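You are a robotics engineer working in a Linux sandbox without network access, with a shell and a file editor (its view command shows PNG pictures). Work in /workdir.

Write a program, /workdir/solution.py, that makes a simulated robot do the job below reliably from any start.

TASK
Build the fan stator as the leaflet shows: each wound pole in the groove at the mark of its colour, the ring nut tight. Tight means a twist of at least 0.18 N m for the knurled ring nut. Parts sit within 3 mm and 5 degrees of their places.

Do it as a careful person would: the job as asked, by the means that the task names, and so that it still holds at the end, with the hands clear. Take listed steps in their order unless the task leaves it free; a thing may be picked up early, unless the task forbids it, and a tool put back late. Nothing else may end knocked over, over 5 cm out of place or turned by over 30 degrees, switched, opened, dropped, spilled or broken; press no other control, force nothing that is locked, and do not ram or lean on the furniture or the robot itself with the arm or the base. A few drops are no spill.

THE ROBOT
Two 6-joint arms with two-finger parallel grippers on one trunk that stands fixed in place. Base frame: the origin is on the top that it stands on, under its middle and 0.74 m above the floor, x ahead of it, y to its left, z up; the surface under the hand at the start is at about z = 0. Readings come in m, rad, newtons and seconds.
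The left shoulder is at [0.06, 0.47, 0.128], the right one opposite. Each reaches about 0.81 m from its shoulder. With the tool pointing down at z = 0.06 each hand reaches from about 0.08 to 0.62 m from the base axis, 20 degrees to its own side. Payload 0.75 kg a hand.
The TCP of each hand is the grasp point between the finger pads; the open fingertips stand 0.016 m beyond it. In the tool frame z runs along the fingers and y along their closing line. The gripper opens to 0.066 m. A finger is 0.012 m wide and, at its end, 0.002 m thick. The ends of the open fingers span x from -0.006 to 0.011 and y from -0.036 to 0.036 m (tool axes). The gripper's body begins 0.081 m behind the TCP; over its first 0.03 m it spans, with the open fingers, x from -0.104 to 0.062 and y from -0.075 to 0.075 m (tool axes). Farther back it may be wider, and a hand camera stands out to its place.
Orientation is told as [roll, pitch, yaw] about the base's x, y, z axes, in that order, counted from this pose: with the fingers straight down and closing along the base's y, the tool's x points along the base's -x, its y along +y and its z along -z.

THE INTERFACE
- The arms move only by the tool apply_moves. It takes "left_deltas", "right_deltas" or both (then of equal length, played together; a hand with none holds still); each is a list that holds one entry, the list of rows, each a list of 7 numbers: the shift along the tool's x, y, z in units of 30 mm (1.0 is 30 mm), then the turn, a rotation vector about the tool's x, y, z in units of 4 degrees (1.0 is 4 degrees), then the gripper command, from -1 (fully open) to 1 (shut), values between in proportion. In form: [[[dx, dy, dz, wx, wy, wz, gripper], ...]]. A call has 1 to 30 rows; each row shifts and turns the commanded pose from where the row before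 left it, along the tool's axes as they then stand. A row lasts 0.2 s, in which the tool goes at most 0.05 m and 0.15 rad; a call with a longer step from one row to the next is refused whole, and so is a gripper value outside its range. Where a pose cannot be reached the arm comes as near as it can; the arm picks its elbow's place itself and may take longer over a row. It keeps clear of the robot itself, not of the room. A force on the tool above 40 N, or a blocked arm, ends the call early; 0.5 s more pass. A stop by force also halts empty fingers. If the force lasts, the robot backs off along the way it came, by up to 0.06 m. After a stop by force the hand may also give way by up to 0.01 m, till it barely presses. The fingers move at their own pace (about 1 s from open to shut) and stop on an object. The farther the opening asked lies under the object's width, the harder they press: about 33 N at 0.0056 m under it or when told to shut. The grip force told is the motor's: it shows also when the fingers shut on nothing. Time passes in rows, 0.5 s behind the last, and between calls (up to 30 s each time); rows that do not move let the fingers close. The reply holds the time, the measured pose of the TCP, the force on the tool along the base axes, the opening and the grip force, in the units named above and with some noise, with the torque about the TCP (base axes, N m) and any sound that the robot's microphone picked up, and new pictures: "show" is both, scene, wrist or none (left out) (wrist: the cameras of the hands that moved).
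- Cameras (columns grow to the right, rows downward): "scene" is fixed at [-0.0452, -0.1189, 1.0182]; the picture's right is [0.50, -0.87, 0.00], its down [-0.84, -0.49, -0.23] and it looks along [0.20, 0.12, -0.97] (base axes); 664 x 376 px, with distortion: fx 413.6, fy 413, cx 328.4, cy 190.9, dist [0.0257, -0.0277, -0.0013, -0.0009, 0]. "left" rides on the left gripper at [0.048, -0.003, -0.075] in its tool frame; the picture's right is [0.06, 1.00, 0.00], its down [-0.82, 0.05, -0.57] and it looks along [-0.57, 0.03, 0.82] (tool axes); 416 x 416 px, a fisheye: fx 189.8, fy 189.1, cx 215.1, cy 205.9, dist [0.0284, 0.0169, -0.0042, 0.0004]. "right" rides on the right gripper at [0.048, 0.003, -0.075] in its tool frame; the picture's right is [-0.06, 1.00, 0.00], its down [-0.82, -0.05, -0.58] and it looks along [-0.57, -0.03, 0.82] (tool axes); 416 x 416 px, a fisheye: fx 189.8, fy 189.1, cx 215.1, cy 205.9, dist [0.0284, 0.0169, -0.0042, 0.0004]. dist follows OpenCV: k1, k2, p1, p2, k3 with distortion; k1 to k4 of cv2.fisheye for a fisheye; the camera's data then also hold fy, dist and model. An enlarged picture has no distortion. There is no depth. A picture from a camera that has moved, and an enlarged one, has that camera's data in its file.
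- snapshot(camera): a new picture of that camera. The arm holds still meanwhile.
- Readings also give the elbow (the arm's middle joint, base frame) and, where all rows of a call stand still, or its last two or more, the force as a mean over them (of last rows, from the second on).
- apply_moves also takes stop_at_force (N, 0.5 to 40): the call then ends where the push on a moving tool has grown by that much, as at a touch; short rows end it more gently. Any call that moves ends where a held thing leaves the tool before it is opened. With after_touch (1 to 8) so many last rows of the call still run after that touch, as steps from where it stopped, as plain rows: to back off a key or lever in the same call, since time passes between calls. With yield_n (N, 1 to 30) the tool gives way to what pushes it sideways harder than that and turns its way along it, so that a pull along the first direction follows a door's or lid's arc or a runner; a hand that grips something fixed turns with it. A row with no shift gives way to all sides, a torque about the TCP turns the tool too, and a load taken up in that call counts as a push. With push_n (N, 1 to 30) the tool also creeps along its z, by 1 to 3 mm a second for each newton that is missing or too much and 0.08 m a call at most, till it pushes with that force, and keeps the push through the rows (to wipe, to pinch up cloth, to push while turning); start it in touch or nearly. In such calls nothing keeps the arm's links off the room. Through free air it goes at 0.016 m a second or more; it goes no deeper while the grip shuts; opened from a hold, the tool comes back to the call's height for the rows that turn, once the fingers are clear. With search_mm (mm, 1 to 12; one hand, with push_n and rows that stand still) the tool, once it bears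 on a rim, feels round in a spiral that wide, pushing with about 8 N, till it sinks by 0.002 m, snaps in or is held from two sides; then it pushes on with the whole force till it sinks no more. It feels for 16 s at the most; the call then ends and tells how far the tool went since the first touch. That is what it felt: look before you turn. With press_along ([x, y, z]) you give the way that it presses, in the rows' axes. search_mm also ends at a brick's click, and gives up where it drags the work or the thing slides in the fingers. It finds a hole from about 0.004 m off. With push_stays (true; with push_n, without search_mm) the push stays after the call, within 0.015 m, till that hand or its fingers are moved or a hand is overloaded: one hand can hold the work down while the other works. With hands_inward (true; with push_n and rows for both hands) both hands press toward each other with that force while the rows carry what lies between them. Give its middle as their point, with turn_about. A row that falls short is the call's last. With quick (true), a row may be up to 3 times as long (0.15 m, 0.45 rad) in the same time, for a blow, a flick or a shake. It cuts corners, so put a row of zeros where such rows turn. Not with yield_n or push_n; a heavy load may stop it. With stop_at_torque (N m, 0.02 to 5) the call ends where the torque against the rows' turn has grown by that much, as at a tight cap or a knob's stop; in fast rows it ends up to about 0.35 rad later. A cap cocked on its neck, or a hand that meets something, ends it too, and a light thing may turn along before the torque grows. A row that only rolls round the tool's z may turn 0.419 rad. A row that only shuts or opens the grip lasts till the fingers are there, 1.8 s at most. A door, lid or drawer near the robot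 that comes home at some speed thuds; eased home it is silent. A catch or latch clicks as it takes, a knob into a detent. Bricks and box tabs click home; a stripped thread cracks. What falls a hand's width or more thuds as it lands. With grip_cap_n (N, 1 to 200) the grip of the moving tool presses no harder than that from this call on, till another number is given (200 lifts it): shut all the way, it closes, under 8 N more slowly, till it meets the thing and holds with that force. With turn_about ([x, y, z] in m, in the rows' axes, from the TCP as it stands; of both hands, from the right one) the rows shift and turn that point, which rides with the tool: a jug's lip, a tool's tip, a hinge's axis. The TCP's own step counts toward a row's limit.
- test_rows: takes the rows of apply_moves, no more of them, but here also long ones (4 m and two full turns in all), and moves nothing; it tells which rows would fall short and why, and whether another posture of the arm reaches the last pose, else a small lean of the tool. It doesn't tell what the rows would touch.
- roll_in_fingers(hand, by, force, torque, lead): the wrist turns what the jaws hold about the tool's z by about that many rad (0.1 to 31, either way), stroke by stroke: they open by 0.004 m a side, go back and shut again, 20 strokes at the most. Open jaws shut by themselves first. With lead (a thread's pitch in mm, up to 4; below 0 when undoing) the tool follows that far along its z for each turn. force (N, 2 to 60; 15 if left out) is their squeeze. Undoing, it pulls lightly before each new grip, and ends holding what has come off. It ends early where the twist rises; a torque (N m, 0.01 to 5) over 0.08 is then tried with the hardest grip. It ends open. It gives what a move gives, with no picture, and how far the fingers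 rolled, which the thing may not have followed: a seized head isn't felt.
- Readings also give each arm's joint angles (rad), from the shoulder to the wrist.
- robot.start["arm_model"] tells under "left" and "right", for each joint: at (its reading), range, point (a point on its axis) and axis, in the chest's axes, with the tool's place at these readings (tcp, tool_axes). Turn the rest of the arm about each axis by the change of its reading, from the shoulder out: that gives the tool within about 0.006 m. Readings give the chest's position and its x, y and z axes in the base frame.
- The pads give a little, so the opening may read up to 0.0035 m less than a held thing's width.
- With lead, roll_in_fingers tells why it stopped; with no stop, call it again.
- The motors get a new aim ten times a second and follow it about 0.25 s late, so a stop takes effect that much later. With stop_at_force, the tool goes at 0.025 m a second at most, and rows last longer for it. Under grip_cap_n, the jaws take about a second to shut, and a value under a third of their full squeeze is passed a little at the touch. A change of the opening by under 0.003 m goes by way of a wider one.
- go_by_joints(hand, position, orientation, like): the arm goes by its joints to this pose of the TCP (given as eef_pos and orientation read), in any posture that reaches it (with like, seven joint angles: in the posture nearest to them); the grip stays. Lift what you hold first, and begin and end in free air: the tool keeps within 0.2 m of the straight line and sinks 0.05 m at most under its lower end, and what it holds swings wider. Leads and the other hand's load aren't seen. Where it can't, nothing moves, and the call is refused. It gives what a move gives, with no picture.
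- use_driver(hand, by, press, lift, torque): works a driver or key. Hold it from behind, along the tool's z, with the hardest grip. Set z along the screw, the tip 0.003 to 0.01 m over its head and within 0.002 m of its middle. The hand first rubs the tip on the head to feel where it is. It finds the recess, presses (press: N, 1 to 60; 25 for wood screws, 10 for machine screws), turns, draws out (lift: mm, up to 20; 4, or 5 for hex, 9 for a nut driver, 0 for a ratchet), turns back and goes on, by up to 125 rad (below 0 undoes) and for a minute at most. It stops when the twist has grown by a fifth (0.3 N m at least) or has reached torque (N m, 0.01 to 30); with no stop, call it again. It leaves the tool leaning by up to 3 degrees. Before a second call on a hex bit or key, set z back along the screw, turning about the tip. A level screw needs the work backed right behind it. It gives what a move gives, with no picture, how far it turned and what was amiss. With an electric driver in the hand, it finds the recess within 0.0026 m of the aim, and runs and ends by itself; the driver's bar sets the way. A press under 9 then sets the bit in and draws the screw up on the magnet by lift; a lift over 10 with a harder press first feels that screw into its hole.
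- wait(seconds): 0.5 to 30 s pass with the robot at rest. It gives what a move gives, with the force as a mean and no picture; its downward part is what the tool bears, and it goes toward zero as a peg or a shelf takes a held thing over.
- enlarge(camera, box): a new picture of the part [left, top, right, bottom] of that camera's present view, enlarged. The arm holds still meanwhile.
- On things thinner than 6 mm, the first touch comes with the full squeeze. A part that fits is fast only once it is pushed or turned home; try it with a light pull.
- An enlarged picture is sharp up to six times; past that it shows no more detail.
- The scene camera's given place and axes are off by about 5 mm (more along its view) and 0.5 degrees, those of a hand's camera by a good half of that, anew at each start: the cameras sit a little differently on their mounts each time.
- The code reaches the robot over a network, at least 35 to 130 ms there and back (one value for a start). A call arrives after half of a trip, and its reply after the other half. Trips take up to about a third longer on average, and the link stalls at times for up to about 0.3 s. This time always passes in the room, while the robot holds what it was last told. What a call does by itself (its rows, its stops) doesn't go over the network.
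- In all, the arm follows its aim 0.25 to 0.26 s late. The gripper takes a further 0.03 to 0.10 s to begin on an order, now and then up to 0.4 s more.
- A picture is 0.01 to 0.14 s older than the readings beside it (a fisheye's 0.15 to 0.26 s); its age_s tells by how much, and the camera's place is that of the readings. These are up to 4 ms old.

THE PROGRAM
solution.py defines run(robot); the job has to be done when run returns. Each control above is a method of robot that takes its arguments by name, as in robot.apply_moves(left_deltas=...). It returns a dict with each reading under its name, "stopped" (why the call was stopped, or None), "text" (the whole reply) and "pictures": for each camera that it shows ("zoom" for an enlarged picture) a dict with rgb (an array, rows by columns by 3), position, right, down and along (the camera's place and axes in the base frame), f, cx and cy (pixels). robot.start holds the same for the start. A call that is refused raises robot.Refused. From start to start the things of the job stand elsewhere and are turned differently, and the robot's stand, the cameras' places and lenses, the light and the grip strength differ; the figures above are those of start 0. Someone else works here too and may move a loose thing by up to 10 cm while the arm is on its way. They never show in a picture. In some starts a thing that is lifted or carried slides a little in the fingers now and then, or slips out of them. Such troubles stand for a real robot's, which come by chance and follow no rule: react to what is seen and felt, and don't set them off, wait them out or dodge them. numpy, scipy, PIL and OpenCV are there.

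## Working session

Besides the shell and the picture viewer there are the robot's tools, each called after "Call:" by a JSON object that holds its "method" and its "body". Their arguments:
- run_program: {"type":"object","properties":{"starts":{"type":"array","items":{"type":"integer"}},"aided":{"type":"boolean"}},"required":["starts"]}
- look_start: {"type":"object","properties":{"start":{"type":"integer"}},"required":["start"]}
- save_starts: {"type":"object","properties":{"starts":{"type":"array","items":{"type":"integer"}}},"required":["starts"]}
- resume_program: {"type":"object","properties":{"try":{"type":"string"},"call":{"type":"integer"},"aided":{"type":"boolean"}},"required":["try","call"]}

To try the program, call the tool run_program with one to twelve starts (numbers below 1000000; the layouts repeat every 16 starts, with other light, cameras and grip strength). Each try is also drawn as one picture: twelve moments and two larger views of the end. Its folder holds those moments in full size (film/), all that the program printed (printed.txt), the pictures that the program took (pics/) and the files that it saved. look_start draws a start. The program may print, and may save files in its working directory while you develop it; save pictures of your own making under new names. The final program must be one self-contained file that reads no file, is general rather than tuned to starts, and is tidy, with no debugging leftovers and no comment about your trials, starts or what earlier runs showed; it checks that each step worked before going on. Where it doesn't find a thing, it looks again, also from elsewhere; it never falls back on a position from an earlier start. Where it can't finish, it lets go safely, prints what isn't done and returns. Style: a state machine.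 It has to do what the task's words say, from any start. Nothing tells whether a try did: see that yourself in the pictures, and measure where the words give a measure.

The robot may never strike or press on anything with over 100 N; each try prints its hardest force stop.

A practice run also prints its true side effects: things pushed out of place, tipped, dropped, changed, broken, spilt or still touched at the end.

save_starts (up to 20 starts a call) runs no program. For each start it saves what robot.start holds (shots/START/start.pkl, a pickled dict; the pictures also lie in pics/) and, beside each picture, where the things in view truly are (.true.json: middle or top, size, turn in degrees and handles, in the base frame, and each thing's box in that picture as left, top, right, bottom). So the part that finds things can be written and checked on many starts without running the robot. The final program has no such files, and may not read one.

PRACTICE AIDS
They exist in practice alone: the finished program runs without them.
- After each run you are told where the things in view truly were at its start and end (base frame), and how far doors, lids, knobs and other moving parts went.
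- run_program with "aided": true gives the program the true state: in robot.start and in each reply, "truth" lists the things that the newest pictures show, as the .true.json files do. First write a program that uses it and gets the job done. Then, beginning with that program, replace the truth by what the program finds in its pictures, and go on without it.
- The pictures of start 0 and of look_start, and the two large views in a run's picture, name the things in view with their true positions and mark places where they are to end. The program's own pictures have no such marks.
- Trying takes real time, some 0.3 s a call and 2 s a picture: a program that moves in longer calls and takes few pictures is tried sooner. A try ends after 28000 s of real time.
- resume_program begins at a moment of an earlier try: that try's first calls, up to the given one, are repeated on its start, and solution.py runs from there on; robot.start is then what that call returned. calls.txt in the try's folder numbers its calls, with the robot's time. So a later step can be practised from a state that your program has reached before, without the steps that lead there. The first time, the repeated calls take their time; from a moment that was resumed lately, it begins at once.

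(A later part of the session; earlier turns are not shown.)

```bash
cd /workdir; cat src/m_job.py | tail -n +331
```

```text
    def carry(self):
        arm, part = self.move.arm, self.move.part
        height = LET_GO[part.shape] + LIFT
        if part.shape is NUT:
            ahead = arm.solve(self.aim(height))[5] * arm.signs[5] - STROKE_START
            self.move = self.move._replace(seat=self.move.seat @ pose(turn(Z * np.nan_to_num(ahead))))
        return self.align if self.travel(arm, arm.solve(self.aim(height))) and self.measure() else self.put_aside

    def align(self):
        """Brings the part over its seat, till the pictures show it there."""
        arm, part = self.move.arm, self.move.part
        self.fittings += 1
        height = LINE_UP[part.shape]
        if self.fittings > 4 or not arm.allows(arm.solve(np.array([self.aim(height), self.aim(0)])), -0.06).all():
            return self.put_aside
        if norm((self.aim(height) - arm.tool)[:2, 3]) > 6 * MM:
            arm.rise_to(self.aim(LET_GO[part.shape] + LIFT)[2, 3])
            arm.glide(self.aim(LET_GO[part.shape] + LIFT))
        arm.glide(self.aim(height), 0.008)
        for _ in range(4):
            if not self.measure():
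                return self.put_aside
            beside, _, angle = self.misfit(part, self.move.seat)
            if beside < 1.2 * MM and angle < 2 * DEG:
                break
            arm.land(self.aim(height), 0.8 * MM)
        return self.lower

    def lower(self):
        """Lets the part down till it bears, feels for the opening if need be, and measures how deep it went."""
        arm, part = self.move.arm, self.move.part
        touch, deep = FIRST_TOUCH[part.shape], LET_GO[part.shape] + 2.5 * MM
        arm.glide(self.aim(touch + 2.5 * MM), 0.004)
        arm.press(3.5, rows=6 if part.shape is RING else 14)
        for pushes_left in range(3, -1, -1):
            if not self.measure():
                return self.put_aside
            beside, height, angle = self.misfit(part, self.move.seat)
            if part.shape is NUT and height < LOWEST_BEARING:
                return self.lift_off
            if height < deep and beside < 1.8 * MM and angle < (3 if part.shape is NUT else 7) * DEG:
                return self.start_nut if part.shape is NUT else self.release
            if part.shape is NUT or beside > 3.5 * MM or angle > 7 * DEG or not pushes_left:
                break
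            if height > touch - 3.5 * MM:
                if pushes_left < 3:
                    break
                arm.press(4, rows=3, search_mm=3)
            elif part.shape is RING:
                arm.glide(shift((LET_GO[RING] - height) * Z) @ arm.tool, 0.004, free=False)
            else:
                arm.press(8 - pushes_left, rows=12)
        arm.rise_to(arm.tool[2, 3] + LINE_UP[part.shape] - height)
        return self.align

    def release(self):
        self.withdraw(self.move.arm, min(self.move.grasp.width + 10 * MM, WIDEST))
        return self.check_seat

    def check_seat(self):
        """Looks, from several sides if need be, whether the part that was let go is on its seat."""
        _, arm, part, _, _, seat = self.move
        height = self.seat_height(arm, part, seat)
        if height is not None and (height < 3.5 * MM or part.shape is NUT):
            part.seat = seat @ shift(height * Z * (part.shape is NUT))
            part.frame = self.bench.hub @ part.seat
            self.tries *= part.shape is NUT
        else:
            part.seat = None
            self.lookout.check_on(arm, part)
        return self.choose

    def seat_height(self, arm, part, seat):
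        for whim in range(3):
            if whim and not self.overlook(arm, apply(self.bench.hub @ seat, part.shape.centre), 0.16, whim):
                continue
            if self.lookout.spot_hub(arm):
                height = self.lookout.height_over(arm, part, seat)
                if height is not None:
                    return height
        return None

    # ------------------------------------------------------------ screwing the nut down

    @property
    def nut(self):
        return next(part for part in self.bench.parts if part.kind == BRASS)

    @property
    def nut_done(self):
        """Whether the nut has an ample twist, a good one after two goes, or has had all its goes."""
        goes, twist = len(self.nut_twists), max(self.nut_twists, default=0)
        return twist > AMPLE_TWIST or goes > 1 and twist > TIGHT_TWIST + 0.03 or goes > 4

    def lift_off(self):
        """Takes back, with a light pull, a nut that the thread has not caught."""
        arm, nut = self.move.arm, self.nut
        print("The thread has not caught the ring nut.")
        side = turned_over(NUT) if self.misfit(nut, self.move.seat)[1] < LOWEST_BEARING else np.eye(4)
        arm.grip(0, grip_cap_n=6)
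        arm.take(nut, inverse(arm.tool) @ nut.frame @ side)
        arm.rise_to(arm.tool[2, 3] + 15 * MM)
        arm.grip(0, grip_cap_n=200)
        return self.put_aside

    def start_nut(self):
        """Turns the nut onto the thread before it is let go for the first time."""
        arm, nut = self.move.arm, self.move.part
        arm.grip(0, grip_cap_n=12)
        arm.roll(STROKE_START + STROKE - arm.rolled, 0.3, push_n=3)
        arm.let_go(42 * MM)
        nut.seat = inverse(self.bench.hub) @ nut.frame
        return self.screw

    def visit_nut(self):
        """Comes back to a nut that is on the shaft but not yet tight."""
        arm = self.nearest_arm(self.nut.middle)
        self.move = Move(0, arm, self.nut, self.planner.grasps[NUT][0], None, shift(NUT_SEAT * Z))
        self.tries += 1
        if self.tries > MOST_TRIES:
            return self.give_up("the ring nut could not be screwed down")
        self.take_turn(arm)
        arm.opening_asked = 42 * MM
        if not self.travel(arm, arm.solve(shift(HOVER * Z) @ self.over_nut())):
            raise Halted("there is no way to the nut")
        if self.nut_height() is None:
            return self.check_seat
        arm.glide(self.over_nut(), 0.008, free=False)
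        return self.screw

    def nut_height(self):
        arm = self.move.arm
        return self.lookout.height_over(arm, self.nut, self.move.seat) if self.lookout.spot_hub(arm) else None

    def over_nut(self, roll=STROKE_START):
        """The tool's frame at this roll of the last joint, about on the nut's axis; the fingertips clear the ring."""
        arm, foot = self.move.arm, self.nut.frame[:3, 3]
        height = max(foot[2] + 2.5 * MM, apply(self.bench.hub, NUT_SEAT * Z)[2] + 3.5 * MM) - foot[2]
        upright = pose(self.bench.hub[:3, :3], foot) @ tool_down(0, height * Z)
        offset = shift(arm.tips * (0.65, 1, 0))
        ahead = arm.solve(upright @ offset)[5] * arm.signs[5] - roll
        return upright @ pose(turn(-Z * ahead)) @ offset

    def off_nut(self):
        """How far the fingers have got beside the nut."""
        arm = self.move.arm
        return norm((self.over_nut(arm.rolled) - arm.tool)[:2, 3])

    def screw(self):
        """One stroke: back with open fingers, a look at the nut, and forward under a moderate grip."""
        arm, heights = self.move.arm, self.nut_heights
        arm.let_go(42 * MM)
        if self.off_nut() > 4 * MM:
            arm.glide(self.over_nut(arm.rolled), 0.005, free=False)
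        arm.roll(STROKE_START - arm.rolled, 0.41, rest=2)
        height = self.nut_height()
        if height is None:
            return self.release
        if len(heights) > 30:
            return self.give_up("the ring nut does not go down")
        heights.append(height)
        self.nut.seat = inverse(self.bench.hub) @ self.nut.frame
        arm.close_in(self.over_nut())
        if len(heights) > 5 and (max(heights[-6:]) < 2.5 * MM or min(heights[-6:]) > 9.5 * MM):
            return self.lift_off
        arm.grip(0, grip_cap_n=18)
        if abs(arm.opening - 27 * MM) > 3 * MM:
            return self.release
        if abs(apply(inverse(arm.tool), self.nut.middle)[0]) > 5.5 * MM:
            return self.screw
        if height > 10 * MM:
            arm.roll(STROKE, 0.3, push_n=3)
            return self.screw
        if height > 3 * MM:
            return self.tighten if arm.roll(STROKE, 0.19, stop_at_torque=0.12) else self.screw
        return self.tighten if arm.roll(STROKE - 1, 0.1, stop_at_torque=0.12) else self.screw

    def tighten(self):
        """Grips afresh and hard, and turns in small steps till the wrist feels the twist or the pads slip."""
        arm, twist = self.move.arm, 0.0
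        if arm.rolled > STROKE_START + STROKE - 0.9:
            return self.screw
        arm.let_go(36 * MM)
        arm.close_in(self.over_nut(arm.rolled))
        arm.grip(0, grip_cap_n=200)
        width = arm.opening
        for _ in range(18):
            arm.roll(0.03, 0.05)
            if arm.opening < width - 0.6 * MM:
                break
            twist = max(twist, arm.torque[2] - WRIST_FRICTION)
            if twist > AMPLE_TWIST:
                break
        else:
            arm.roll(0.4, 0.05, stop_at_torque=AMPLE_TWIST)
        arm.synchronise()
        if twist > 0.12:
            self.nut_twists.append(twist)
            self.nut_heights = []
        if not self.nut_done:
            return self.screw
        self.withdraw(arm, 42 * MM)
        self.nut.seat = shift(NUT_SEAT * Z)
        return self.inspect

    # ------------------------------------------------------------ ends

    def inspect(self):
        """Looks over all that is on the hub, before the ring goes on and at the end."""
        arm, fitted = self.move.arm, [part for part in self.bench.parts if part.seat is not None]
        self.inspections += 1
        misfits = {}
        for whim in range(3):
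            unseen = [part for part in fitted if part not in misfits]
            if unseen and self.overlook(arm, apply(self.bench.hub, HUB_TOP * Z), 0.17, whim) and self.lookout.spot_hub(arm):
                misfits.update(self.lookout.seatings(arm, unseen))
        twists = {part: twist for part, (height, twist) in misfits.items() if part.shape is POLE and height < 4 * MM}
        for part, twist in twists.items():
            if abs(twist) > 2.5 * DEG and self.inspections < 9:
                move = self.planner.direct(part, part.frame, [[part.seat]])[0]
                if move:
                    untwist = nudged(np.eye(4), np.r_[0, 0, 0, -twist * Z], DOVETAIL)
                    self.move = move._replace(grasp=move.grasp._replace(frame=untwist @ move.grasp.frame))
                    return self.straighten
        if not self.nut_done:
            for part in fitted:
                if part not in twists and len(twists) > 5:
                    part.seat = None
            return self.choose
        faults = [part for part in fitted if part not in misfits or misfits[part][0] > 4 * MM or abs(misfits[part][1]) > 5 * DEG]
        self.park(arm)
        for part in faults:
            print(f"Not done: a {part.name} does not show square on its seat.")
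        if max(self.nut_twists) < TIGHT_TWIST:
            print(f"Not done: the fingers slip on the ring nut at {max(self.nut_twists):.2f} N m.")
        elif not faults:
            print(f"The stator is built, and the ring nut is tight with {max(self.nut_twists):.2f} N m.")
        return None

    def straighten(self):
        """Squares a pole that is twisted in its groove, by closing the fingers on it where it should be."""
        _, arm, part, grasp, _, _ = self.move
        self.take_turn(arm)
        arm.opening_asked = grasp.opening
        if self.travel(arm, arm.solve(arm.stages(part.frame @ grasp.frame)[2])) and self.lookout.track(arm, part):
            arm.glide(arm.stages(part.frame @ grasp.frame)[1])
            if self.lookout.track(arm, part):
                arm.close_in(part.frame @ grasp.frame)
                arm.grip(0, grip_cap_n=20)
            self.withdraw(arm, grasp.opening)
        return self.inspect

    def recover(self):
        """Notes what was being tried, and gets the hands back into free air after a stop."""
        if self.move:
            _, arm, part, grasp, stand, _ = self.move
            self.planner.failed.append((arm, (stand if arm.load and stand is not None else part.frame) @ grasp.frame))
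        for arm in self.busy:
            if arm.load:
                return self.put_aside
            if arm in self.arms and arm.tool[2, 3] < 0.1:
                if arm.opening_asked < arm.opening:
                    arm.let_go(min(arm.opening + 10 * MM, WIDEST))
                arm.rise_to(0.1)
        return self.resume

    def give_up(self, reason):
        """Lets go of what is held, clears the hands away and tells what is left to do."""
        for arm in self.arms:
            with contextlib.suppress(Halted, self.robot.Refused):
                if arm.load:
                    points = apply(arm.load.hold, arm.load.shape.corners)
                    for _ in range(4):
                        room = self.bench.clearance(arm, arm.joints[None], arm.opening, arm.load, points)[0]
                        arm.glide(shift(-max(room, 0) * Z) @ arm.tool, 0.008, free=False)
                    arm.press(3, rows=14)
                if arm.tool[2, 3] < 0.1 or arm.load:
                    arm.let_go(min(arm.opening + 12 * MM, WIDEST))
                    arm.rise_to(arm.tool[2, 3] + 0.06)
                self.park(arm)
        left = collections.Counter(NAMES[kind] for kind in LEAFLET_STEPS)
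        left.subtract(part.name for part in self.bench.parts if part.seat is not None)
        print(f"Not done, because {reason}. Still to fit:", ", ".join(left.elements()) or "nothing", "- the nut is not tight.")
        return None


def run(robot):
    job = Job(robot)
    state = job.find_hub
    while state:
        state = job.step(state)
```

```bash
cd /workdir; cat src/e_arm.py src/f_calibration.py
```

```text
# ---------------------------------------------------------------- one arm: geometry, motion and camera

UPPER_ARM, FOREARM, HAND = np.array([0.0595, 0.0, 0.3]), 0.3, 0.1997
JOINTS = [0, 1, 3, 4, 5, 6]
WIDEST, FINGERTIPS = 66 * MM, np.array([3.3, 0, 16.3]) * MM
DRAW_BACK, HOVER, LIFT = 25 * MM, 40 * MM, 60 * MM
# By how many rad weight (for each metre of reach) and friction keep each joint off its command.
SAG, FRICTION = np.array([0, 0.042, 0.022, 0, 0, 0]), np.array([0.003, 0.016, 0.009, 0.003, 0.005, 0.003])


class Halted(Exception):
    """An arm could not go where it was sent."""


def spin(axis, angles):
    cross = np.cross(np.eye(3), axis)
    angles = np.asarray(angles)[..., None, None]
    return np.eye(3) + np.sin(angles) * cross + (1 - np.cos(angles)) * (cross @ cross)


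class Arm(Eye):
    """Joint angles here are the readings plus measured offsets; the tool's frame lies between the fingertips."""

    def __init__(self, robot, side):
        super().__init__(robot, side)
        model = robot.start["arm_model"][side]
        self.outward = 1 if side == "left" else -1
        self.shoulder = np.add(model["point"][1], robot.start["chest position"])
        self.signs = np.where([1, 0, 0, 1, 0, 1], -self.outward, 1.0)
        self.limits = np.array(model["range"])[JOINTS].T + [[0.12], [-0.12]]
        self.limits[0, [2, 4]] = 0.45, 0.2
        self.offsets, self.bias, self.tips = np.zeros(6), np.zeros(6), FINGERTIPS
        self.opening_asked, self.load = WIDEST, None
        self.read(robot.start)
        self.command = self.reading.copy()
        self.mount = self.mount_given = inverse(self.tcp(self.joints)) @ self.place

    def links(self, joints):
        """Axes of upper arm and forearm, and the TCP's frame, for one or many postures."""
        q = np.moveaxis(np.asarray(joints) * self.signs, -1, 0)
        upper = spin(Z, q[0]) @ spin(Y, q[1])
        fore = upper @ spin(Y, q[2])
        tcp = np.zeros(q.shape[1:] + (4, 4))
        tcp[..., :3, :3], tcp[..., 3, 3] = fore @ spin(Z, q[3]) @ spin(Y, q[4]) @ spin(Z, q[5]), 1
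        tcp[..., :3, 3] = self.shoulder + upper @ UPPER_ARM + fore[..., 2] * FOREARM + tcp[..., :3, 2] * HAND
        return upper, fore, tcp

    def tcp(self, joints):
        return self.links(joints)[2]

    def forward(self, joints):
        return self.tcp(joints) @ shift(self.tips)

    def solve_tcp(self, tcp):
        """Joint angles, elbow up, for one or many frames of the TCP; not a number where out of reach."""
        x, y, z = np.moveaxis(tcp[..., :3, 3] - tcp[..., :3, 2] * HAND - self.shoulder, -1, 0)
        length, crook = norm(UPPER_ARM), np.arctan2(UPPER_ARM[0], UPPER_ARM[2])
        cosine = (x * x + y * y + z * z - length ** 2 - FOREARM ** 2) / (2 * length * FOREARM)
        bend = np.arccos(np.where(np.abs(cosine) < 1, cosine, np.nan))
        waist = np.arctan2(y, x)
        lean = np.arctan2(np.hypot(x, y), z) - np.arctan2(FOREARM * np.sin(bend), length + FOREARM * np.cos(bend))
        wrist = spin(Y, -lean - bend) @ spin(Z, -waist) @ tcp[..., :3, :3]
        return self.signs * np.stack([waist, lean - crook, bend + crook, np.arctan2(wrist[..., 1, 2], wrist[..., 0, 2]),
                                      np.arccos(np.clip(wrist[..., 2, 2], -1, 1)),
                                      np.arctan2(wrist[..., 2, 1], -wrist[..., 2, 0])], -1)

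    def solve(self, tool):
        return self.solve_tcp(tool @ shift(-self.tips))

    def allows(self, joints, spare=0.0):
        return ((joints > self.limits[0] + spare) & (joints < self.limits[1] - spare)).all(-1)

    def stages(self, tool):
        """The tool's frames at a grasp, drawn back from it, hovering over it, and with the part lifted.

        Near the arm's foot the raised tool leans, so that the wrist moves out and the elbow doesn't swing back.
        """
        back = tool @ shift(-DRAW_BACK * Z)
        frames = np.stack([tool, back, shift(HOVER * Z) @ back, shift(LIFT * Z) @ tool], -3)
        wrist = (tool[..., :3, 3] - (HAND + self.tips[2]) * tool[..., :3, 2] - self.shoulder) * (1, 1, 0)
        lean = np.cross(Z, unit(wrist)) * np.clip((0.26 - norm(wrist)) / HAND, 0, 0.4)[..., None]
        leaning = Rotation.from_rotvec(lean).as_matrix() if lean.size else np.eye(3)
        frames[..., 2:, :3, :3] = (leaning @ tool[..., :3, :3])[..., None, :, :]
        return frames

    @property
    def joints(self):
        return self.reading + self.offsets

    @property
    def tool(self):
        return self.forward(self.joints)

    @property
    def rolled(self):
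        return self.joints[5] * self.signs[5]

    @property
    def camera(self):
        return self.tcp(self.joints) @ self.mount

    def screens(self):
        return [(fingers(self.opening + 0.5 * MM, whole=True), inverse(self.camera) @ self.tool)]

    def read(self, reply):
        side = self.name
        rotation = Rotation.from_euler("xyz", reply[side + "_orientation"]).as_matrix() @ TOOL_DOWN
        told = np.array(reply[side + "_joint angles"])[JOINTS]
        finer = wrapped(self.solve_tcp(pose(rotation, reply[side + "_eef_pos"])) - told)
        self.reading = told + finer if np.abs(finer).max() < 0.02 else told
        self.opening, self.torque = reply[side + "_opening"], np.array(reply[side + "_wrist_torque"])
        if self.load:
            self.load.frame = self.tool @ self.load.hold

    def play(self, rows, **options):
        """Plays rows of six numbers; returns why the arm stopped early, or None."""
        grip = np.clip(1 - 2 * self.opening_asked / WIDEST, -1, 1)
        rows = np.c_[rows, np.full(len(rows), grip)].round(9).tolist()
        reply = self.robot.apply_moves(**{self.name + "_deltas": [rows]}, **options)
        self.read(reply)
        return reply["stopped"] or ("out of reach" if "out of reach" in reply["text"] else None)

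    def send(self, commands):
        """Goes through commanded joint angles, with rows put in wherever a step is longer than a row may be."""
        ends = np.vstack([self.command, commands])
        frames = self.tcp(ends)
        steps = np.array([difference(b, a) for a, b in zip(frames, frames[1:])])
        counts = np.maximum(norm(steps[:, :3]) / 0.046, norm(steps[:, 3:]) / 0.14).astype(int) + 1
        ends = np.vstack([ends[:1]] + [np.linspace(a, b, n + 1)[1:] for a, b, n in zip(ends, ends[1:], counts)])
        frames = self.tcp(ends)
        steps = [inverse(a) @ b for a, b in zip(frames, frames[1:])]
        rows = [np.r_[s[:3, 3] / 0.03, turn_vector(s[:3, :3]) / (4 * DEG)] for s in steps]
        for first in range(0, len(rows), 30):
            stopped = self.play(rows[first:first + 30])
            self.command = ends[1:][first:first + 30][-1]
            if stopped or np.abs(self.reading - self.command).max() > 0.15:
                self.synchronise()
                raise Halted(stopped or "the arm fell short")

    def synchronise(self):
        """Stays in place and makes the commanded pose known exactly."""
        self.command = self.reading - self.lag(self.joints, 0)
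        tcp = self.tcp(self.command)
        with contextlib.suppress(self.robot.Refused):
            self.read(self.robot.go_by_joints(
                hand=self.name, position=tcp[:3, 3].tolist(), like=np.insert(self.command, 2, 0).tolist(),
                orientation=Rotation.from_matrix(tcp[:3, :3] @ TOOL_DOWN).as_euler("xyz").tolist()))

    def timed(self, path, stride):
        """Rows along a path of postures, at most stride (m) each, that start and end gently.

        The farther the arm is stretched, the slower its shoulder may turn, or else it trails and the hand dips.
        """
        fine = np.vstack([np.linspace(a, b, 12, endpoint=False) for a, b in zip(path, path[1:])] + [path[-1]])
        frames = self.tcp(fine)
        turns = np.arccos(np.clip((np.einsum("nij,nij->n", frames[1:, :3, :3], frames[:-1, :3, :3]) - 1) / 2, -1, 1))
        steps, reach = np.abs(np.diff(fine, axis=0)), norm((frames[1:, :3, 3] - self.shoulder)[:, :2])
        cost = np.max([norm(np.diff(frames[:, :3, 3], axis=0)) / stride, turns / min(0.135, 5 * stride),
                       steps.max(1) / 0.16, steps[:, 1] * reach ** 2 / (0.55 * stride)], axis=0)
        done = np.r_[0, np.cumsum(cost + 1e-9)]
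        count = int(done[-1]) + 2
        speeds = np.minimum(np.minimum(np.arange(count), np.arange(count)[::-1]) + 0.5, 1)
        marks = np.cumsum(speeds) / speeds.sum() * done[-1]
        return np.stack([np.interp(marks, done, column) for column in fine.T], -1)

    def lag(self, joints, directions):
        """By how much weight and friction leave each joint off its command after a move in these directions."""
        reach = norm((self.tcp(joints)[:3, 3] - self.shoulder)[:2])
        return SAG * (reach + 0.05) - FRICTION * directions + self.bias

    def follow(self, path, stride=0.045, free=True):
        """Goes through the postures with commands that lead each joint by its friction; learns in free air."""
        wanted = self.timed(np.vstack([self.joints, path]), stride)
        lag, anchor, directions = self.reading - self.command, self.joints, np.zeros(6)
        commands = []
        for joints in wanted:
            moving = np.abs(joints - anchor) > 0.002
            directions = np.where(moving, np.sign(joints - anchor), directions)
            anchor = np.where(moving, joints, anchor)
            commands.append(joints - self.offsets - np.where(directions, self.lag(joints, directions), lag))
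        self.send(commands + commands[-1:] * (2 if stride > 0.02 else 1))
        if free:
            self.bias += np.where(directions, 0.3 * np.clip(self.joints - wanted[-1], -0.01, 0.01), 0)

    def glide(self, goal, stride=0.012, free=True):
        """Takes the tool along the straight line to a frame."""
        start = self.tool
        step = difference(goal, start)
        shares = np.linspace(0, 1, int(norm(step[:3]) / 0.01 + norm(step[3:]) / 0.1) + 2)[1:]
        path = self.solve(np.array([nudged(start, step * share) for share in shares]))
        if not self.allows(path, -0.1).all():
            raise Halted("out of reach")
        self.follow(path, stride, free)

    def land(self, goal, tolerance=1.5 * MM):
        """Comes to a nearby frame with a small run-up of every joint, so that friction acts alike each time."""
        joints, directions = self.solve(goal), np.array([1, 1, -1, 1, 1, 1])
        if not self.allows(joints, -0.1):
            raise Halted("out of reach")
        for _ in range(3):
            if norm(self.tool[:3, 3] - goal[:3, 3]) < tolerance and np.abs(self.joints - joints).max() < 0.03:
                return
            final = joints - self.offsets - self.lag(joints, directions)
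            self.send([final - directions * (2 * FRICTION + 0.01) * share for share in (1, 1, 0.6, 0.35, 0.2, 0.1, 0.05, 0)])
            self.bias += 0.7 * np.clip(self.joints - joints, -0.015, 0.015)

    def close_in(self, goal):
        """Comes to a frame close to things, and puts right what friction has left over."""
        for tolerance in (0.8 * MM, 1.6 * MM, 2.5 * MM):
            if norm(self.tool[:3, 3] - goal[:3, 3]) > tolerance:
                self.glide(goal, 0.005, free=False)

    def rise_to(self, height):
        """Raises the tool straight up, if it is lower, and leans it where the arm's reach ends."""
        start, toward = self.tool, np.cross(Z, unit((self.shoulder - self.tool[:3, 3]) * (1, 1, 0)))
        if height > start[2, 3]:
            goals = [nudged(start, np.r_[0, 0, height - start[2, 3], toward * lean * DEG]) for lean in (0, 10, -10, 20, -20, 30)]
            self.glide(next((goal for goal in goals if self.allows(self.solve(goal), -0.1)), start), 0.007, free=False)

    def grip(self, opening, **options):
        self.opening_asked = opening
        self.play([np.zeros(6)], **options)

    def take(self, part, hold):
        self.load, part.hold, part.seat = part, hold, None

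    def let_go(self, opening):
        if self.load:
            self.load.hold = self.load = None
        if self.opening_asked != opening:
            self.grip(opening)

    def press(self, force, rows=6, **options):
        """Pushes straight down with this force."""
        self.play([np.zeros(6)] * rows, push_n=force, press_along=(-self.tool[2, :3]).tolist(), **options)
        self.synchronise()

    def roll(self, angle, stride, rest=0, **options):
        """Turns the last joint alone, clockwise as seen from behind; returns why it stopped early, or None."""
        count = int(abs(angle) / stride) + 1
        for first in range(0, count, 30 - rest):
            rows = min(30 - rest, count - first)
            stopped = self.play([np.r_[np.zeros(5), angle / count / (4 * DEG)]] * rows + [np.zeros(6)] * rest, **options)
            self.command = self.command + np.r_[np.zeros(5), angle * rows / count * self.signs[5]]
            if stopped or "push_n" in options:
                self.synchronise()
            if stopped:
                return stopped
        return None

    def sightlines(self, point, distance, leans):
        """Tool frames all round, leaning by these degrees about x and y, from which the camera looks at the point."""
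        sight = self.mount[:3, :3] @ (0, -np.sin(15 * DEG), np.cos(15 * DEG))
        focus = shift(self.tips - self.mount[:3, 3] - distance * sight)
        return np.array([tool_down(yaw * DEG, point) @ pose(turn(np.r_[lean, 0] * DEG)) @ focus
                         for yaw in range(0, 360, 20) for lean in leans])

    def find_fingertips(self):
        """Measures where the open fingertips are; returns whether they showed clearly."""
        view = self.close_up(self.tool[:3, 3], 45 * MM)
        fit = Fit(view, fingers(self.opening, 0.5))
        frame = fit.refine(fit.slide(inverse(self.camera) @ self.tool, 6 * MM), (12, 8, 6, 4, 3, 2), (0.01, 0.003))
        tips = (self.mount @ frame)[:3, 3]
        if fit.quality < 0.4 or norm(tips - self.tips) > 10 * MM:
            return False
        self.tips = tips
        return True
# ---------------------------------------------------------------- the hub as the yardstick of both arms

class Calibration:
    """Finds the hub's place, the joints' offsets and the cameras' seats from pictures of the hub."""
    DOUBT = np.r_[0.03, 0.02, 0.02, 0.05, 0.05, 0.05, [0.003] * 3, [0.006] * 3]

    def __init__(self, arms, hub):
        self.arms, self.hub, self.sightings = arms, hub, []
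        self.values = np.zeros(24)

    def add(self, arm, seen):
        """Takes in a pose of the hub in the camera's frame."""
        self.sightings.append((self.arms.index(arm), arm.reading, seen))
        first = self.hub

        def settings(x):
            return x[:24].reshape(2, 12), nudged(first, np.r_[x[24:26], 0, 0, 0, x[26]])

        def misses(x):
            values, hub = settings(x)
            out = [(values / self.DOUBT).ravel(), x[24:]]
            for index, reading, frame in self.sightings:
                one = self.arms[index]
                camera = one.tcp(reading + values[index, :6]) @ nudged(one.mount_given, values[index, 6:])
                out.append(difference(camera @ frame, hub, 0.03 * Z) / np.repeat([1 * MM, 0.3 * DEG], 3))
            return np.concatenate(out)

        x = least_squares(misses, np.r_[self.values, 0, 0, 0], loss="soft_l1", f_scale=2, x_scale=0.01, max_nfev=12).x
        values, self.hub = settings(x)
        self.values = x[:24]
        for one, value in zip(self.arms, values):
            one.offsets, one.mount = value[:6], nudged(one.mount_given, value[6:])
```

```bash
cd /workdir; cat dev/x_rake.py dev/drive.py dev/stub.py dev/res.sh dev/build.py; cat solution.py
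```

```text
import drive, lib
from drive import *
def make(base, ck, fn):
    def run(robot):
        R = drive.R = Logged(robot); R.motion = []; hooks()
        R.base, job, name = pickle.load(open('/workdir/runs/%s/ck%04d.pkl' % (base, ck), 'rb')); job.lookout.poles = PoleFinder(); job.planner.grasps = all_grasps(); refresh(job)
        for e in job.bench.arms + [job.scene, job]: e.robot = R
        LAST['state'] = 'x'
        try: fn(job, R)
        except Exception: R.p(traceback.format_exc())
    return run
def report(job, R, arm, tag):
    ring = arm.load
    v = arm.close_up(apply(arm.tool, 25 * MM * Z), 0.045); save_view(v, 'v%03d' % R.n)
    tip = apply(ring.frame, RING.corners); k = np.argmin(tip[:, 2])
    T = {t['name']: t for t in R.last_truth if 'ring' in t['name'] and 'conn' in t['name'] or 'blue' in t['name'] and t['centre'][1] > .2}
    R.p(tag, 'tipR %.1f z %.1f' % (norm((tip[k] - arm.shoulder)[:2]) * 1e3, tip[k, 2] * 1e3), 'op', arm.opening, 'F', R.log[-2][2].get('right_wrist_force'), 'q', r1(arm.reading, 1, 3), 'lag', r1(arm.reading - arm.command, 1e3, 0), [(n[:4], t['centre'], t['tilt']) for n, t in T.items()])
def stepwise(job, R):
    arm = job.move.arm; part = job.planner.out_of_reach()[0]
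    stroke = job.planner.stroke(arm, part); job.travel(arm, arm.solve(stroke[0])); job.lookout.track(arm, part)
    stroke = job.planner.stroke(arm, part); report(job, R, arm, 'hover')
    q = arm.solve(stroke)
    for a, b, shares in ((0, 1, (0.4, 0.6, 0.7, 0.8, 0.9, 1)), (1, 2, (.33, .67, 1)), (2, 3, (.5, 1)), (3, 4, (.5, 1)), (4, 5, (1,))):
        for s in shares:
            arm.follow([q[a] + (q[b] - q[a]) * s], 0.004, free=False); report(job, R, arm, '%d %.2f' % (a, s))
def pry(job, R):
    arm = job.move.arm; part = job.planner.out_of_reach()[0]
    stroke = job.planner.stroke(arm, part); job.travel(arm, arm.solve(stroke[0])); job.lookout.track(arm, part)
    stroke = job.planner.stroke(arm, part); report(job, R, arm, 'hover')
    out = unit((part.middle - arm.shoulder) * (1, 1, 0))
    base = shift(-8 * MM * out) @ stroke[1]
    arm.follow(arm.solve(np.array([shift(-8 * MM * out) @ stroke[0], base])), 0.004, free=False); report(job, R, arm, 'down')
    for d in (5, 10, 15, 20, 25, 30):
        arm.follow([arm.solve(shift(-d * MM * Z) @ base)], 0.004, free=False); report(job, R, arm, 'deeper %d' % d)
def gentle(job, R):
    arm = job.move.arm; part = next(p for p in job.planner.out_of_reach() if p.kind == BLUE)
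    stroke = job.planner.stroke(arm, part); job.travel(arm, arm.solve(stroke[0])); job.lookout.track(arm, part)
    stroke = job.planner.stroke(arm, part); report(job, R, arm, 'hover')
    q = arm.solve(stroke)
    for a, b, shares in ((0, 1, (0.7, 0.85, 1)), (1, 2, (.33, .67, 1)), (2, 3, (.33, .67, 1)), (3, 4, (.33, .67)), (4, 5, (1,))):
        for s in shares:
            arm.follow([q[a] + (q[b] - q[a]) * s], 0.006, free=False); report(job, R, arm, '%d %.2f' % (a, s))
"""dev only: runs the Job with logging and checkpoints"""
import lib, traceback, builtins, functools
from lib import *
from harness import *
R = None
class V(str):
    __repr__ = str.__str__
def r1(v, k=1e3, n=1): return V('[' + ' '.join('%.*f' % (n, x) for x in np.ravel(v) * k) + ']')
def wrap(cls, name, after):
    f = getattr(cls, name)
    @functools.wraps(f)
    def g(*a, **k):
        t = time.process_time(); out = f(*a, **k)
        try: after(out, time.process_time() - t, *a, **k)
        except Exception: R.p('logerr', traceback.format_exc())
        return out
    setattr(cls, name, g)
FRESH = dict(inspections=0, nut_heights=[], nut_twists=[])
LAST = {}; DATA = False; LIMIT = 900
def near_truth(p, kind):
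    key = {RED: 'red w', YELLOW: 'yellow w', BLUE: 'blue w', COPPER: 'conn', BRASS: 'nut'}[kind]
    T = [t for t in getattr(R, 'last_truth', []) if key in t['name']]
    if not T: return ''
    t = min(T, key=lambda t: norm(p - t['centre'])); return 'true-err %s tilt %s' % (r1(p - t['centre'], 1e3, 0), t['tilt'])
def pack(v): return {k: (x.astype(np.float16) if k == 'rgb' else x) for k, x in vars(v).items() if k not in ('chroma', 'light', 'tint', 'picture')}
def pic(name, im): cv2.imwrite('z%03d_%s.jpg' % (R.n, name), im, [1, 90])
def hooks():
    wrap(Fit, 'refine', lambda o, t, s, *a, **k: (LAST.update(fit=s, frame=o), LAST.setdefault('qs', []).append(s.quality)))
    wrap(Eye, 'close_up', lambda o, t, *a, **k: LAST.update(view=o))
    wrap(PoleFinder, 'find', lambda o, t, *a, **k: LAST.update(score=o[1], found=o[0]))
    fr = lib.find_round
    def find_round(*a, **k):
        o = fr(*a, **k); LAST.update(score=o[1], found=o[0]); return o
    lib.find_round = find_round
    def ex(o, t, s, eye, kind, point, known=None):
        v = LAST['view']
        if v is None: return R.p('  examine no view', NAMES[kind], r1(point, 1e3, 0))
        f = LAST['found']; c = point if f is None else apply(f, SHAPES[kind].centre)
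        R.p('  examine', eye.name, NAMES[kind], 'OK' if o is not None else 'no', '%.2f' % LAST['score'], r1(c, 1e3, 0), '' if f is None else ('up', r1(f[2, :3], 1, 2), 'low', r1(apply(f, SHAPES[kind].corners)[:, 2].min())), near_truth(c, kind), 'cpu %.1f' % t)
        if DATA: pickle.dump((pack(v), kind, point, R.last_truth, eye.screens() and (eye.opening, eye.screens()[0][1]), s.bench.hub), open('ex%03d.pkl' % R.n, 'wb'))
        if f is not None: pic('ex', overlay(Fit(v, SHAPES[kind], kind), inverse(v.frame) @ f, 1))
    wrap(Lookout, 'examine', ex)
    def tr(o, t, s, eye, part):
        F = LAST['fit']; R.p('  track', NAMES[part.kind], o, '%.2f' % F.quality, r1(part.middle), 'up', r1(part.frame[2, :3], 1, 2), near_truth(part.middle, part.kind)); pic('tr', overlay(F, LAST['frame'], 1))
    wrap(Lookout, 'track', tr)
    def ho(o, t, s, eye, part, seat):
        F = LAST['fit']; R.p('  height', NAMES[part.kind], o and round(o * 1e3, 1), '%.2f' % F.quality, near_truth(part.middle, part.kind)); pic('ho', overlay(F, LAST['frame'], 1))
        if DATA and LAST['view']: pickle.dump(dict(view=pack(LAST['view']), kind=part.kind, seat=seat, tool=inverse(eye.camera) @ eye.tool, opening=eye.opening, hub=s.bench.hub, others=[(p.kind, p.frame) for p in s.bench.parts if p is not part], truth=getattr(R, 'last_truth', None), state=LAST['state']), open('ho%04d.pkl' % R.n, 'wb'))
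    wrap(Lookout, 'height_over', ho)
    tl = Lookout.track_load
    def track_load(s, arm, doubt, guided=None):
        part = arm.load; before = part.hold.copy(); LAST['qs'] = []; t = time.process_time(); o = tl(s, arm, doubt, guided); F = LAST['fit']; h = inverse(part.hold); t = time.process_time() - t
        R.p('  load', NAMES[part.kind], o, r1(LAST['qs'], 1, 2), r1(part.middle), 'up', r1(part.frame[2, :3], 1, 2), near_truth(part.middle, part.kind), 'hold', r1(h[:3, 3]), r1(h[:3, 2], 1, 2), 'cpu %.1f' % t if t > 1 else '')
        pic('ld', overlay(F, inverse(arm.camera) @ part.frame, 1))
        if DATA: pickle.dump(dict(view=pack(F.view), kind=part.kind, before=before, after=part.hold, tool=inverse(arm.camera) @ arm.tool, opening=arm.opening, hub=s.bench.hub, others=[(p.kind, p.frame) for p in s.bench.parts if p is not part], truth=getattr(R, 'last_truth', None), state=LAST['state'], doubt=doubt), open('ld%04d.pkl' % R.n, 'wb'))
        return o
    Lookout.track_load = track_load
    def th(o, t, s, eye, slack=0):
        F = LAST['fit']; R.p('  track hub', o, '%.2f' % F.quality, r1(s.bench.hub[:3, 3])); pic('hub', overlay(F, LAST['frame'], 1, col=(255, 0, 255)))
    wrap(Lookout, 'track_hub', th); wrap(Lookout, 'search_hub', lambda o, t, s, eye: R.p('  SEARCH hub', eye.name, o, r1(s.bench.hub[:3, 3]), 'cpu %.1f' % t))
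    wrap(Lookout, 'seatings', lambda o, t, s, eye, parts: R.p('  SEATINGS', [(NAMES[p.kind][:3], r1(h), r1(a, 1 / DEG)) for p, (h, a) in o.items()], 'true', [t['yaw'] for t in getattr(R, 'last_truth', []) if 'wound' in t['name']]))
    wrap(Lookout, 'sight_hub', lambda o, t, s, eye: R.p('  sight hub', eye.name, o is not None and r1((eye.camera @ o)[:3, 3]), '%.2f' % LAST['fit'].quality if 'fit' in LAST else ''))
    wrap(Arm, 'find_fingertips', lambda o, t, s: R.p('  tips', s.name, o, r1(s.tips), '%.2f' % LAST['fit'].quality))
    def nm(o, t, s, parts):
        R.p('  PLAN', o and ('%.1f' % o.cost, o.arm.name, o.part.name, r1(o.part.middle, 1e3, 0), 'up', r1(o.part.frame[2, :3], 1, 1), 'z', r1(o.grasp.frame[:3, 2], 1, 1), 'y', r1(o.grasp.frame[:3, 1], 1, 0), r1(o.grasp.frame[:3, 3], 1e3, 0), 'op %.0f' % (o.grasp.opening * 1e3), 'seat' if o.stand is None else ('stand', r1(apply(o.stand, o.part.shape.centre), 1e3, 0), r1(o.stand[2, :3], 1, 1))), 'cpu %.1f' % t)
    wrap(Planner, 'next_move', nm); wrap(Planner, 'clearing_move', nm); wrap(Planner, 'raking_move', nm)
    def st(o, t, s, arm, part):
        if o is None: return R.p('  STROKE none', part.name)
        tip = apply(o[1] @ arm.load.hold, RING.corners); k = np.argmin(tip[:, 2]); c = apply(part.frame, part.shape.corners); top = c[c[:, 2] > c[:, 2].max() - .003]; Rt = norm((top - arm.shoulder)[:, :2])
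        R.p('  STROKE', part.name, 'slope %.0f' % (np.arcsin(-o[1][2, 2]) / DEG), 'tip R %.3f z %.3f' % (norm((tip[k] - arm.shoulder)[:2]), tip[k, 2]), 'top R %.3f..%.3f z %.3f' % (Rt.min(), Rt.max(), top[:, 2].max()), r1(arm.solve(o[1]), 1, 2))
    wrap(Planner, 'stroke', st)
    wrap(Job, 'misfit', lambda o, t, s, part, seat: R.p('  MISFIT %.1f %.1f %.1f' % (o[0] * 1e3, o[1] * 1e3, o[2] / DEG), r1(apply(inverse(s.bench.hub @ seat) @ part.frame, DOVETAIL * (part.shape is POLE))[:2] - DOVETAIL[:2] * (part.shape is POLE)), r1(turn_vector((inverse(s.bench.hub @ seat) @ part.frame)[:3, :3]), 1 / DEG)))
    wrap(Arm, 'close_in', lambda o, t, s, goal: R.p('  close_in err', r1((inverse(goal) @ s.tool)[:3, 3]), r1(turn_vector((inverse(goal) @ s.tool)[:3, :3]), 1 / DEG)))
    wrap(Bench, 'outline_flats', lambda o, t, s: R.p('  fixtures', [(r1(f[:2, 3], 1e3, 0), round(np.arctan2(f[1, 0], f[0, 0]) / DEG)) for f in [s.leaflet, s.hub @ s.plate] + s.boards], 'cpu %.1f' % t))
    wrap(Bench, 'route', lambda o, t, s, arm, goal, margin=0: (o is None or len(o) > 1 or t > .5) and R.p('  route', arm.name, o and len(o), 'cpu %.1f' % t))
    def fo(o, t, s, path, stride=.045, free=True):
        R.motion.append(('follow', s.name, s.joints, s.reading - s.command, s.joints - np.array(path)[-1], s.bias.copy(), stride, free))
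    wrap(Arm, 'follow', fo)
    def la(o, t, s, goal, tolerance=0):
        e = s.tool[:3, 3] - goal[:3, 3]
        if norm(e) > .002: R.p('  land err', r1(e), 'bias', r1(s.bias, 1e3, 0))
    wrap(Arm, 'land', la)
    def pl(o, t, s, rows, **k):
        txt = R.log[-1][2]['text']; x = [l for l in txt.split('\n') if not l.startswith(('t:', 'left_', 'right_', 'chest', 'left joints', 'right joints'))]
        if x or k or LAST['state'] == 'tighten': R.p('  play', s.name, {a: b for a, b in k.items() if a != 'press_along'}, x, 'tool', r1(s.tool[:3, 3]), 'op', s.opening, 'T', s.torque[2], 'G', R.log[-1][2][s.name + '_grip_force'])
    wrap(Arm, 'play', pl)
def dump(job, state, name):
    eyes = job.bench.arms + [job.scene]; poles = job.lookout.poles
    for e in eyes + [job]: e.robot = None
    job.lookout.poles = None
    pickle.dump((R.n, job, state and state.__name__), open(name, 'wb'))
    for e in eyes + [job]: e.robot = R
    job.lookout.poles = poles
def refresh(job):
    job.planner.pinches = Planner(job.bench, job.arms).pinches; job.tries = min(job.tries, 3)
    for a in job.bench.arms: a.limits[0, 2], a.limits[0, 4], a.limits[1, 1] = 0.45, 0.2, 1.10173
def run(robot, resume=None, stop=None):
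    global R
    R = Logged(robot); R.motion = []; hooks(); lib.print = lambda *a: (R.p('PRINT', *a), builtins.print(*a))
    try:
        if resume:
            R.base, job, name = pickle.load(open(resume, 'rb')); job.lookout.poles = PoleFinder(); job.planner.grasps = all_grasps(); refresh(job); state = getattr(job, name) if name else job.choose
            for e in job.bench.arms + [job.scene, job]: e.robot = R
            for k, v in FRESH.items(): vars(job).setdefault(k, v)
        else:
            job = Job(R); state = job.find_hub
        while state:
            LAST['state'] = state.__name__; R.p('STATE', state.__name__, 'real %.0f' % (time.time() - R.t0))
            if state.__name__ in ('choose', 'screw', 'rake'): dump(job, state, 'ck%04d.pkl' % R.n)
            if stop and stop(job, state): break
            state = job.step(state) if hasattr(job, 'step') else state()
            if R.n - R.base > LIMIT: R.p('LIMIT'); break
        dump(job, state, 'end.pkl'); R.p('END real %.0f' % (time.time() - R.t0))
    except Exception:
        R.p(traceback.format_exc()); raise
    finally:
        pickle.dump(R.motion, open('motion.pkl', 'wb'))
import sys; sys.path.insert(0, '/workdir/dev')
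import drive
drive.DATA = True
def run(robot): drive.run(robot)
#!/bin/bash
# usage: res.sh 032_start6 393 'stop expr'
cat > /workdir/solution.py <<X
import sys; sys.path.insert(0, '/workdir/dev')
import drive
drive.DATA = True
def run(robot): drive.run(robot, resume='/workdir/runs/$1/ck$(printf %04d $2).pkl', stop=lambda job, state: ${3:-False})
X
"""concatenates src into one file"""
import glob, sys
parts = [open(f).read().rstrip('\n') for f in sorted(glob.glob('/workdir/src/[a-y]_*.py'))]
open(sys.argv[1] if len(sys.argv) > 1 else '/workdir/solution.py', 'w').write('\n\n\n'.join(parts) + '\n')
import sys; sys.path.insert(0, '/workdir/dev')
import x_rake
run = x_rake.make('051_start30', 313, x_rake.gentle)
```

```bash
cd /workdir; python dev/build.py keep/sol_053pre.py; cat runs/052_start30/log.txt | cut -c1-260 | head -60; sed -n 1,110p src/b_shapes.py
```

```text
[313 t447]   STROKE blue pole slope 18 tip R 0.845 z 0.042 top R 0.840..0.854 z 0.045 [1.18 1.21 0.53 0.05 0.15 -1.63]
[315 t454]   track blue pole True 0.35 [377.2 314.6 22.6] up [0.01 0.00 1.00] true-err [4 -3 -0] tilt 0
[315 t454]   STROKE blue pole slope 18 tip R 0.846 z 0.042 top R 0.841..0.854 z 0.045 [1.18 1.21 0.53 0.05 0.15 -1.63]
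[316 t454] hover tipR 842.1 z 84.2 op 0.0088 F None q [1.177 1.129 0.545 0.064 0.211 -1.613] lag [2 2 24 4 -5 -5] [('blue', [0.373, 0.318, 0.023], 0), ('conn', [0.37, 0.288, 0.097], 18)]
[318 t458] 0 0.70 tipR 846.5 z 65.7 op 0.0088 F [-3.4, -4.0, 1.1] q [1.175 1.185 0.509 0.079 0.175 -1.633] lag [-2 7 14 8 11 -13] [('blue', [0.373, 0.318, 0.023], 0), ('conn', [0.373, 0.292, 0.078], 18)]
[320 t460] 0 0.85 tipR 845.6 z 55.4 op 0.0088 F [0.8, 1.7, 0.4] q [1.178 1.189 0.536 0.054 0.143 -1.608] lag [-3 1 23 -14 -9 9] [('blue', [0.373, 0.318, 0.023], 0), ('conn', [0.371, 0.292, 0.068], 18)]
[322 t462] 0 1.00 tipR 847.6 z 54.5 op 0.0088 F [-5.0, -7.2, 0.8] q [1.179 1.208 0.507 0.100 0.146 -1.655] lag [-2 9 14 23 6 -29] [('blue', [0.373, 0.318, 0.023], 0), ('conn', [0.37, 0.294, 0.066], 17)]
[324 t464] 1 0.33 tipR 842.6 z 45.4 op 0.0088 F [4.5, 6.8, -1.3] q [1.178 1.189 0.547 0.118 0.161 -1.671] lag [-3 52 -3 52 -6 -55] [('blue', [0.373, 0.318, 0.023], 1), ('conn', [0.368, 0.29, 0.059], 19)]
[326 t467] 1 0.67 tipR 837.3 z 45.6 op 0.0088 F [3.4, 9.0, 1.0] q [1.179 1.156 0.587 0.087 0.184 -1.640] lag [-2 50 -4 25 0 -30] [('blue', [0.372, 0.315, 0.023], 7), ('conn', [0.366, 0.285, 0.06], 21)]
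[328 t469] 1 1.00 tipR 830.5 z 31.5 op 0.0088 F [3.1, 6.6, -2.8] q [1.179 1.144 0.622 0.038 0.207 -1.593] lag [-1 68 -9 -18 6 13] [('blue', [0.373, 0.319, 0.023], 0), ('conn', [0.366, 0.279, 0.047], 23)]
[330 t472] 2 0.33 tipR 825.9 z 30.6 op 0.0088 F [4.3, 8.6, -2.4] q [1.178 1.122 0.649 0.069 0.226 -1.625] lag [-1 66 -5 10 2 -16] [('blue', [0.373, 0.319, 0.023], 0), ('conn', [0.363, 0.276, 0.046], 25)]
[332 t475] 2 0.67 tipR 820.2 z 28.5 op 0.0088 F [0.9, 2.9, -2.3] q [1.179 1.100 0.675 0.054 0.253 -1.606] lag [-1 65 -2 5 4 -7] [('blue', [0.373, 0.319, 0.023], 0), ('conn', [0.362, 0.271, 0.045], 27)]
[334 t478] 2 1.00 tipR 815.5 z 30.2 op 0.0088 F [4.0, 8.4, -1.8] q [1.178 1.075 0.706 0.064 0.266 -1.615] lag [-0 60 6 19 -7 -18] [('blue', [0.373, 0.319, 0.023], 0), ('conn', [0.36, 0.266, 0.047], 28)]
[336 t480] 3 0.33 tipR 809.1 z 31.0 op 0.0088 F [3.9, 8.3, -2.6] q [1.177 1.049 0.730 0.047 0.298 -1.602] lag [-2 55 16 5 -15 -10] [('blue', [0.373, 0.319, 0.023], 0), ('conn', [0.359, 0.261, 0.048], 29)]
[338 t482] 3 0.67 tipR 800.8 z 26.9 op 0.0088 F [1.4, 4.5, -2.3] q [1.178 1.031 0.743 0.037 0.352 -1.592] lag [-2 58 14 -1 -3 -3] [('blue', [0.373, 0.319, 0.023], 0), ('conn', [0.356, 0.254, 0.045], 32)]
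[340 t486] 4 1.00 tipR 792.4 z 95.2 op 0.0088 F [3.4, 7.5, -1.3] q [1.178 0.945 0.659 0.036 0.552 -1.592] lag [-2 41 42 7 -28 -12] [('blue', [0.373, 0.319, 0.023], 0), ('conn', [0.353, 0.247, 0.114], 34)]
# ---------------------------------------------------------------- shapes of the parts

NOTHING, STEEL, PLASTIC, COPPER, CREAM, RED, YELLOW, BLUE, BLACK, BRASS, TRACK, TIN = range(12)


class Shape:
    """A union of convex solids, each given by its corners in mm and its material."""

    def __init__(self, solids, spacing=0.8):
        planes, owners, edges = [], [], []
        for index, (corners, _) in enumerate(solids):
            hull = ConvexHull(np.asarray(corners, float))
            faces = np.unique(hull.equations.round(5), axis=0)
            planes.append(faces)
            owners += [index] * len(faces)
            for i, j in ((i, j) for i, near in enumerate(hull.neighbors) for j in near if i < j):
                first, second = hull.equations[[i, j], :3]
                if first @ second < 0.99999:
                    a, b = hull.points[np.intersect1d(hull.simplices[i], hull.simplices[j])]
                    count = max(1, round(norm(b - a) / spacing))
                    edges += [np.r_[(a + (b - a) * (k + 0.5) / count) * MM, unit(b - a), first, second, index]
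                              for k in range(count)]
        planes, edges = np.vstack(planes), np.array(edges)
        self.normals, self.offsets = planes[:, :3].astype(np.float32), planes[:, 3] * MM
        self.first_plane = np.searchsorted(owners, np.arange(len(solids)))
        self.materials = np.array([material for _, material in solids])
        self.solids = [np.asarray(corners, float) * MM for corners, _ in solids]
        self.corners = np.vstack(self.solids)
        self.centre = (self.corners.min(0) + self.corners.max(0)) / 2
        self.radius = norm(self.corners - self.centre).max()
        self.points, self.tangents, self.left, self.right = np.split(edges[:, :12], 4, axis=1)
        self.owners = edges[:, 12].astype(int)

    def cast(self, eye, directions):
        """Distance to the first solid along each ray from the eye, and that solid's number or -1."""
        slope = self.normals @ directions.T.astype(np.float32)
        slope[slope == 0] = 1e-9
        reach = -(self.normals @ eye + self.offsets).astype(np.float32)[:, None] / slope
        entries, exits = np.where(slope < 0, reach, 0), np.where(slope > 0, reach, 9)
        distance, solid = np.full(len(directions), 9.0), np.full(len(directions), -1)
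        for index, (a, b) in enumerate(zip(self.first_plane, np.r_[self.first_plane[1:], len(slope)])):
            entry = entries[a:b].max(0)
            hit = (entry < exits[a:b].min(0)) & (entry < distance)
            distance[hit], solid[hit] = entry[hit], index
        return distance, solid

    def gap(self, points):
        """How far points lie outside the shape at least; below zero inside it."""
        gaps = norm(points - self.centre) - self.radius
        near = gaps < 45 * MM
        if near.any():
            heights = points[near].astype(np.float32) @ self.normals.T + self.offsets.astype(np.float32)
            gaps[near] = np.maximum.reduceat(heights, self.first_plane, axis=1).min(1)
        return gaps

    def material_of(self, solid):
        return np.where(solid < 0, NOTHING, self.materials[solid])

    def outline(self, eye, wanted):
        """Edge points seen from the eye: place, direction across, foreshortening, material behind and ahead."""
        sight = unit(self.points - eye)
        front_left, front_right = (sight * self.left).sum(1) < 0, (sight * self.right).sum(1) < 0
        sharp = (self.left * self.right).sum(1) < 0.75
        across = np.cross(sight, self.tangents)
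        chosen = wanted & ((front_left ^ front_right) | (front_left & front_right & sharp)) & (norm(across) > 0.2)
        points, across, lengths, owners = self.points[chosen], unit(across[chosen]), norm(across[chosen]), self.owners[chosen]
        depth = norm(points - eye)
        (d0, s0), (d1, s1) = (self.cast(eye, unit(points + side * across - eye)) for side in (-0.15 * MM, 0.15 * MM))
        m0, m1 = self.material_of(s0), self.material_of(s1)
        seen = (np.minimum(d0, d1) > depth - 1.2 * MM) & ((s0 == owners) | (s1 == owners))
        crease = ((m0 == STEEL) | (m0 == BRASS)) & ((s0 == s1) | (np.abs(d0 - d1) > 3 * MM))
        keep = seen & ((m0 != m1) | crease)
        return points[keep], across[keep], lengths[keep], m0[keep], m1[keep]


def prism(polygon, bottom, top):
    return np.array([(x, y, z) for z in (bottom, top) for x, y in polygon], float)


def mirrored(half):
    return list(half) + [(x, -y) for x, y in half]


def circle(radius, count=32):
    return [radius * heading(2 * np.pi * k / count)[:2] for k in range(count)]


def block(near, far, half_width, bottom, top, bevel=0.0):
    corners = prism(mirrored([(near, half_width), (far, half_width)]), bottom, top)
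    inward = np.sign(corners.mean(0) - corners) * bevel
    return np.vstack([corners + inward * (1 - axis) for axis in (X, Y, Z)]) if bevel else corners


def winding(x, half_width, bottom, top, radius):
    arc = [(radius * np.cos(a), radius * np.sin(a)) for a in np.linspace(0, np.pi / 2, 4)]
    return [(x, side * (half_width - radius + dy), z)
            for dy, dz in arc for side in (1, -1) for z in (top - radius + dz, bottom + radius - dz)]


# The hub's frame stands on the bench under the shaft; its x points at a red mark.
GROOVES = 9
PITCH = 2 * np.pi / GROOVES
MARKS = (RED, YELLOW, BLUE)
PLATE_TOP, DISC_TOP, HUB_TOP, SHAFT_TOP = 12 * MM, 18 * MM, 43 * MM, 68 * MM
MARK_RADIUS = 64.25 * MM


def hub_solids():
    corner = np.tan(PITCH / 2)
    flank = np.array([(20.15, 4.97, 0), (26.0, 3.11, 0), (26.0, 26.0 * corner, 0)])
```

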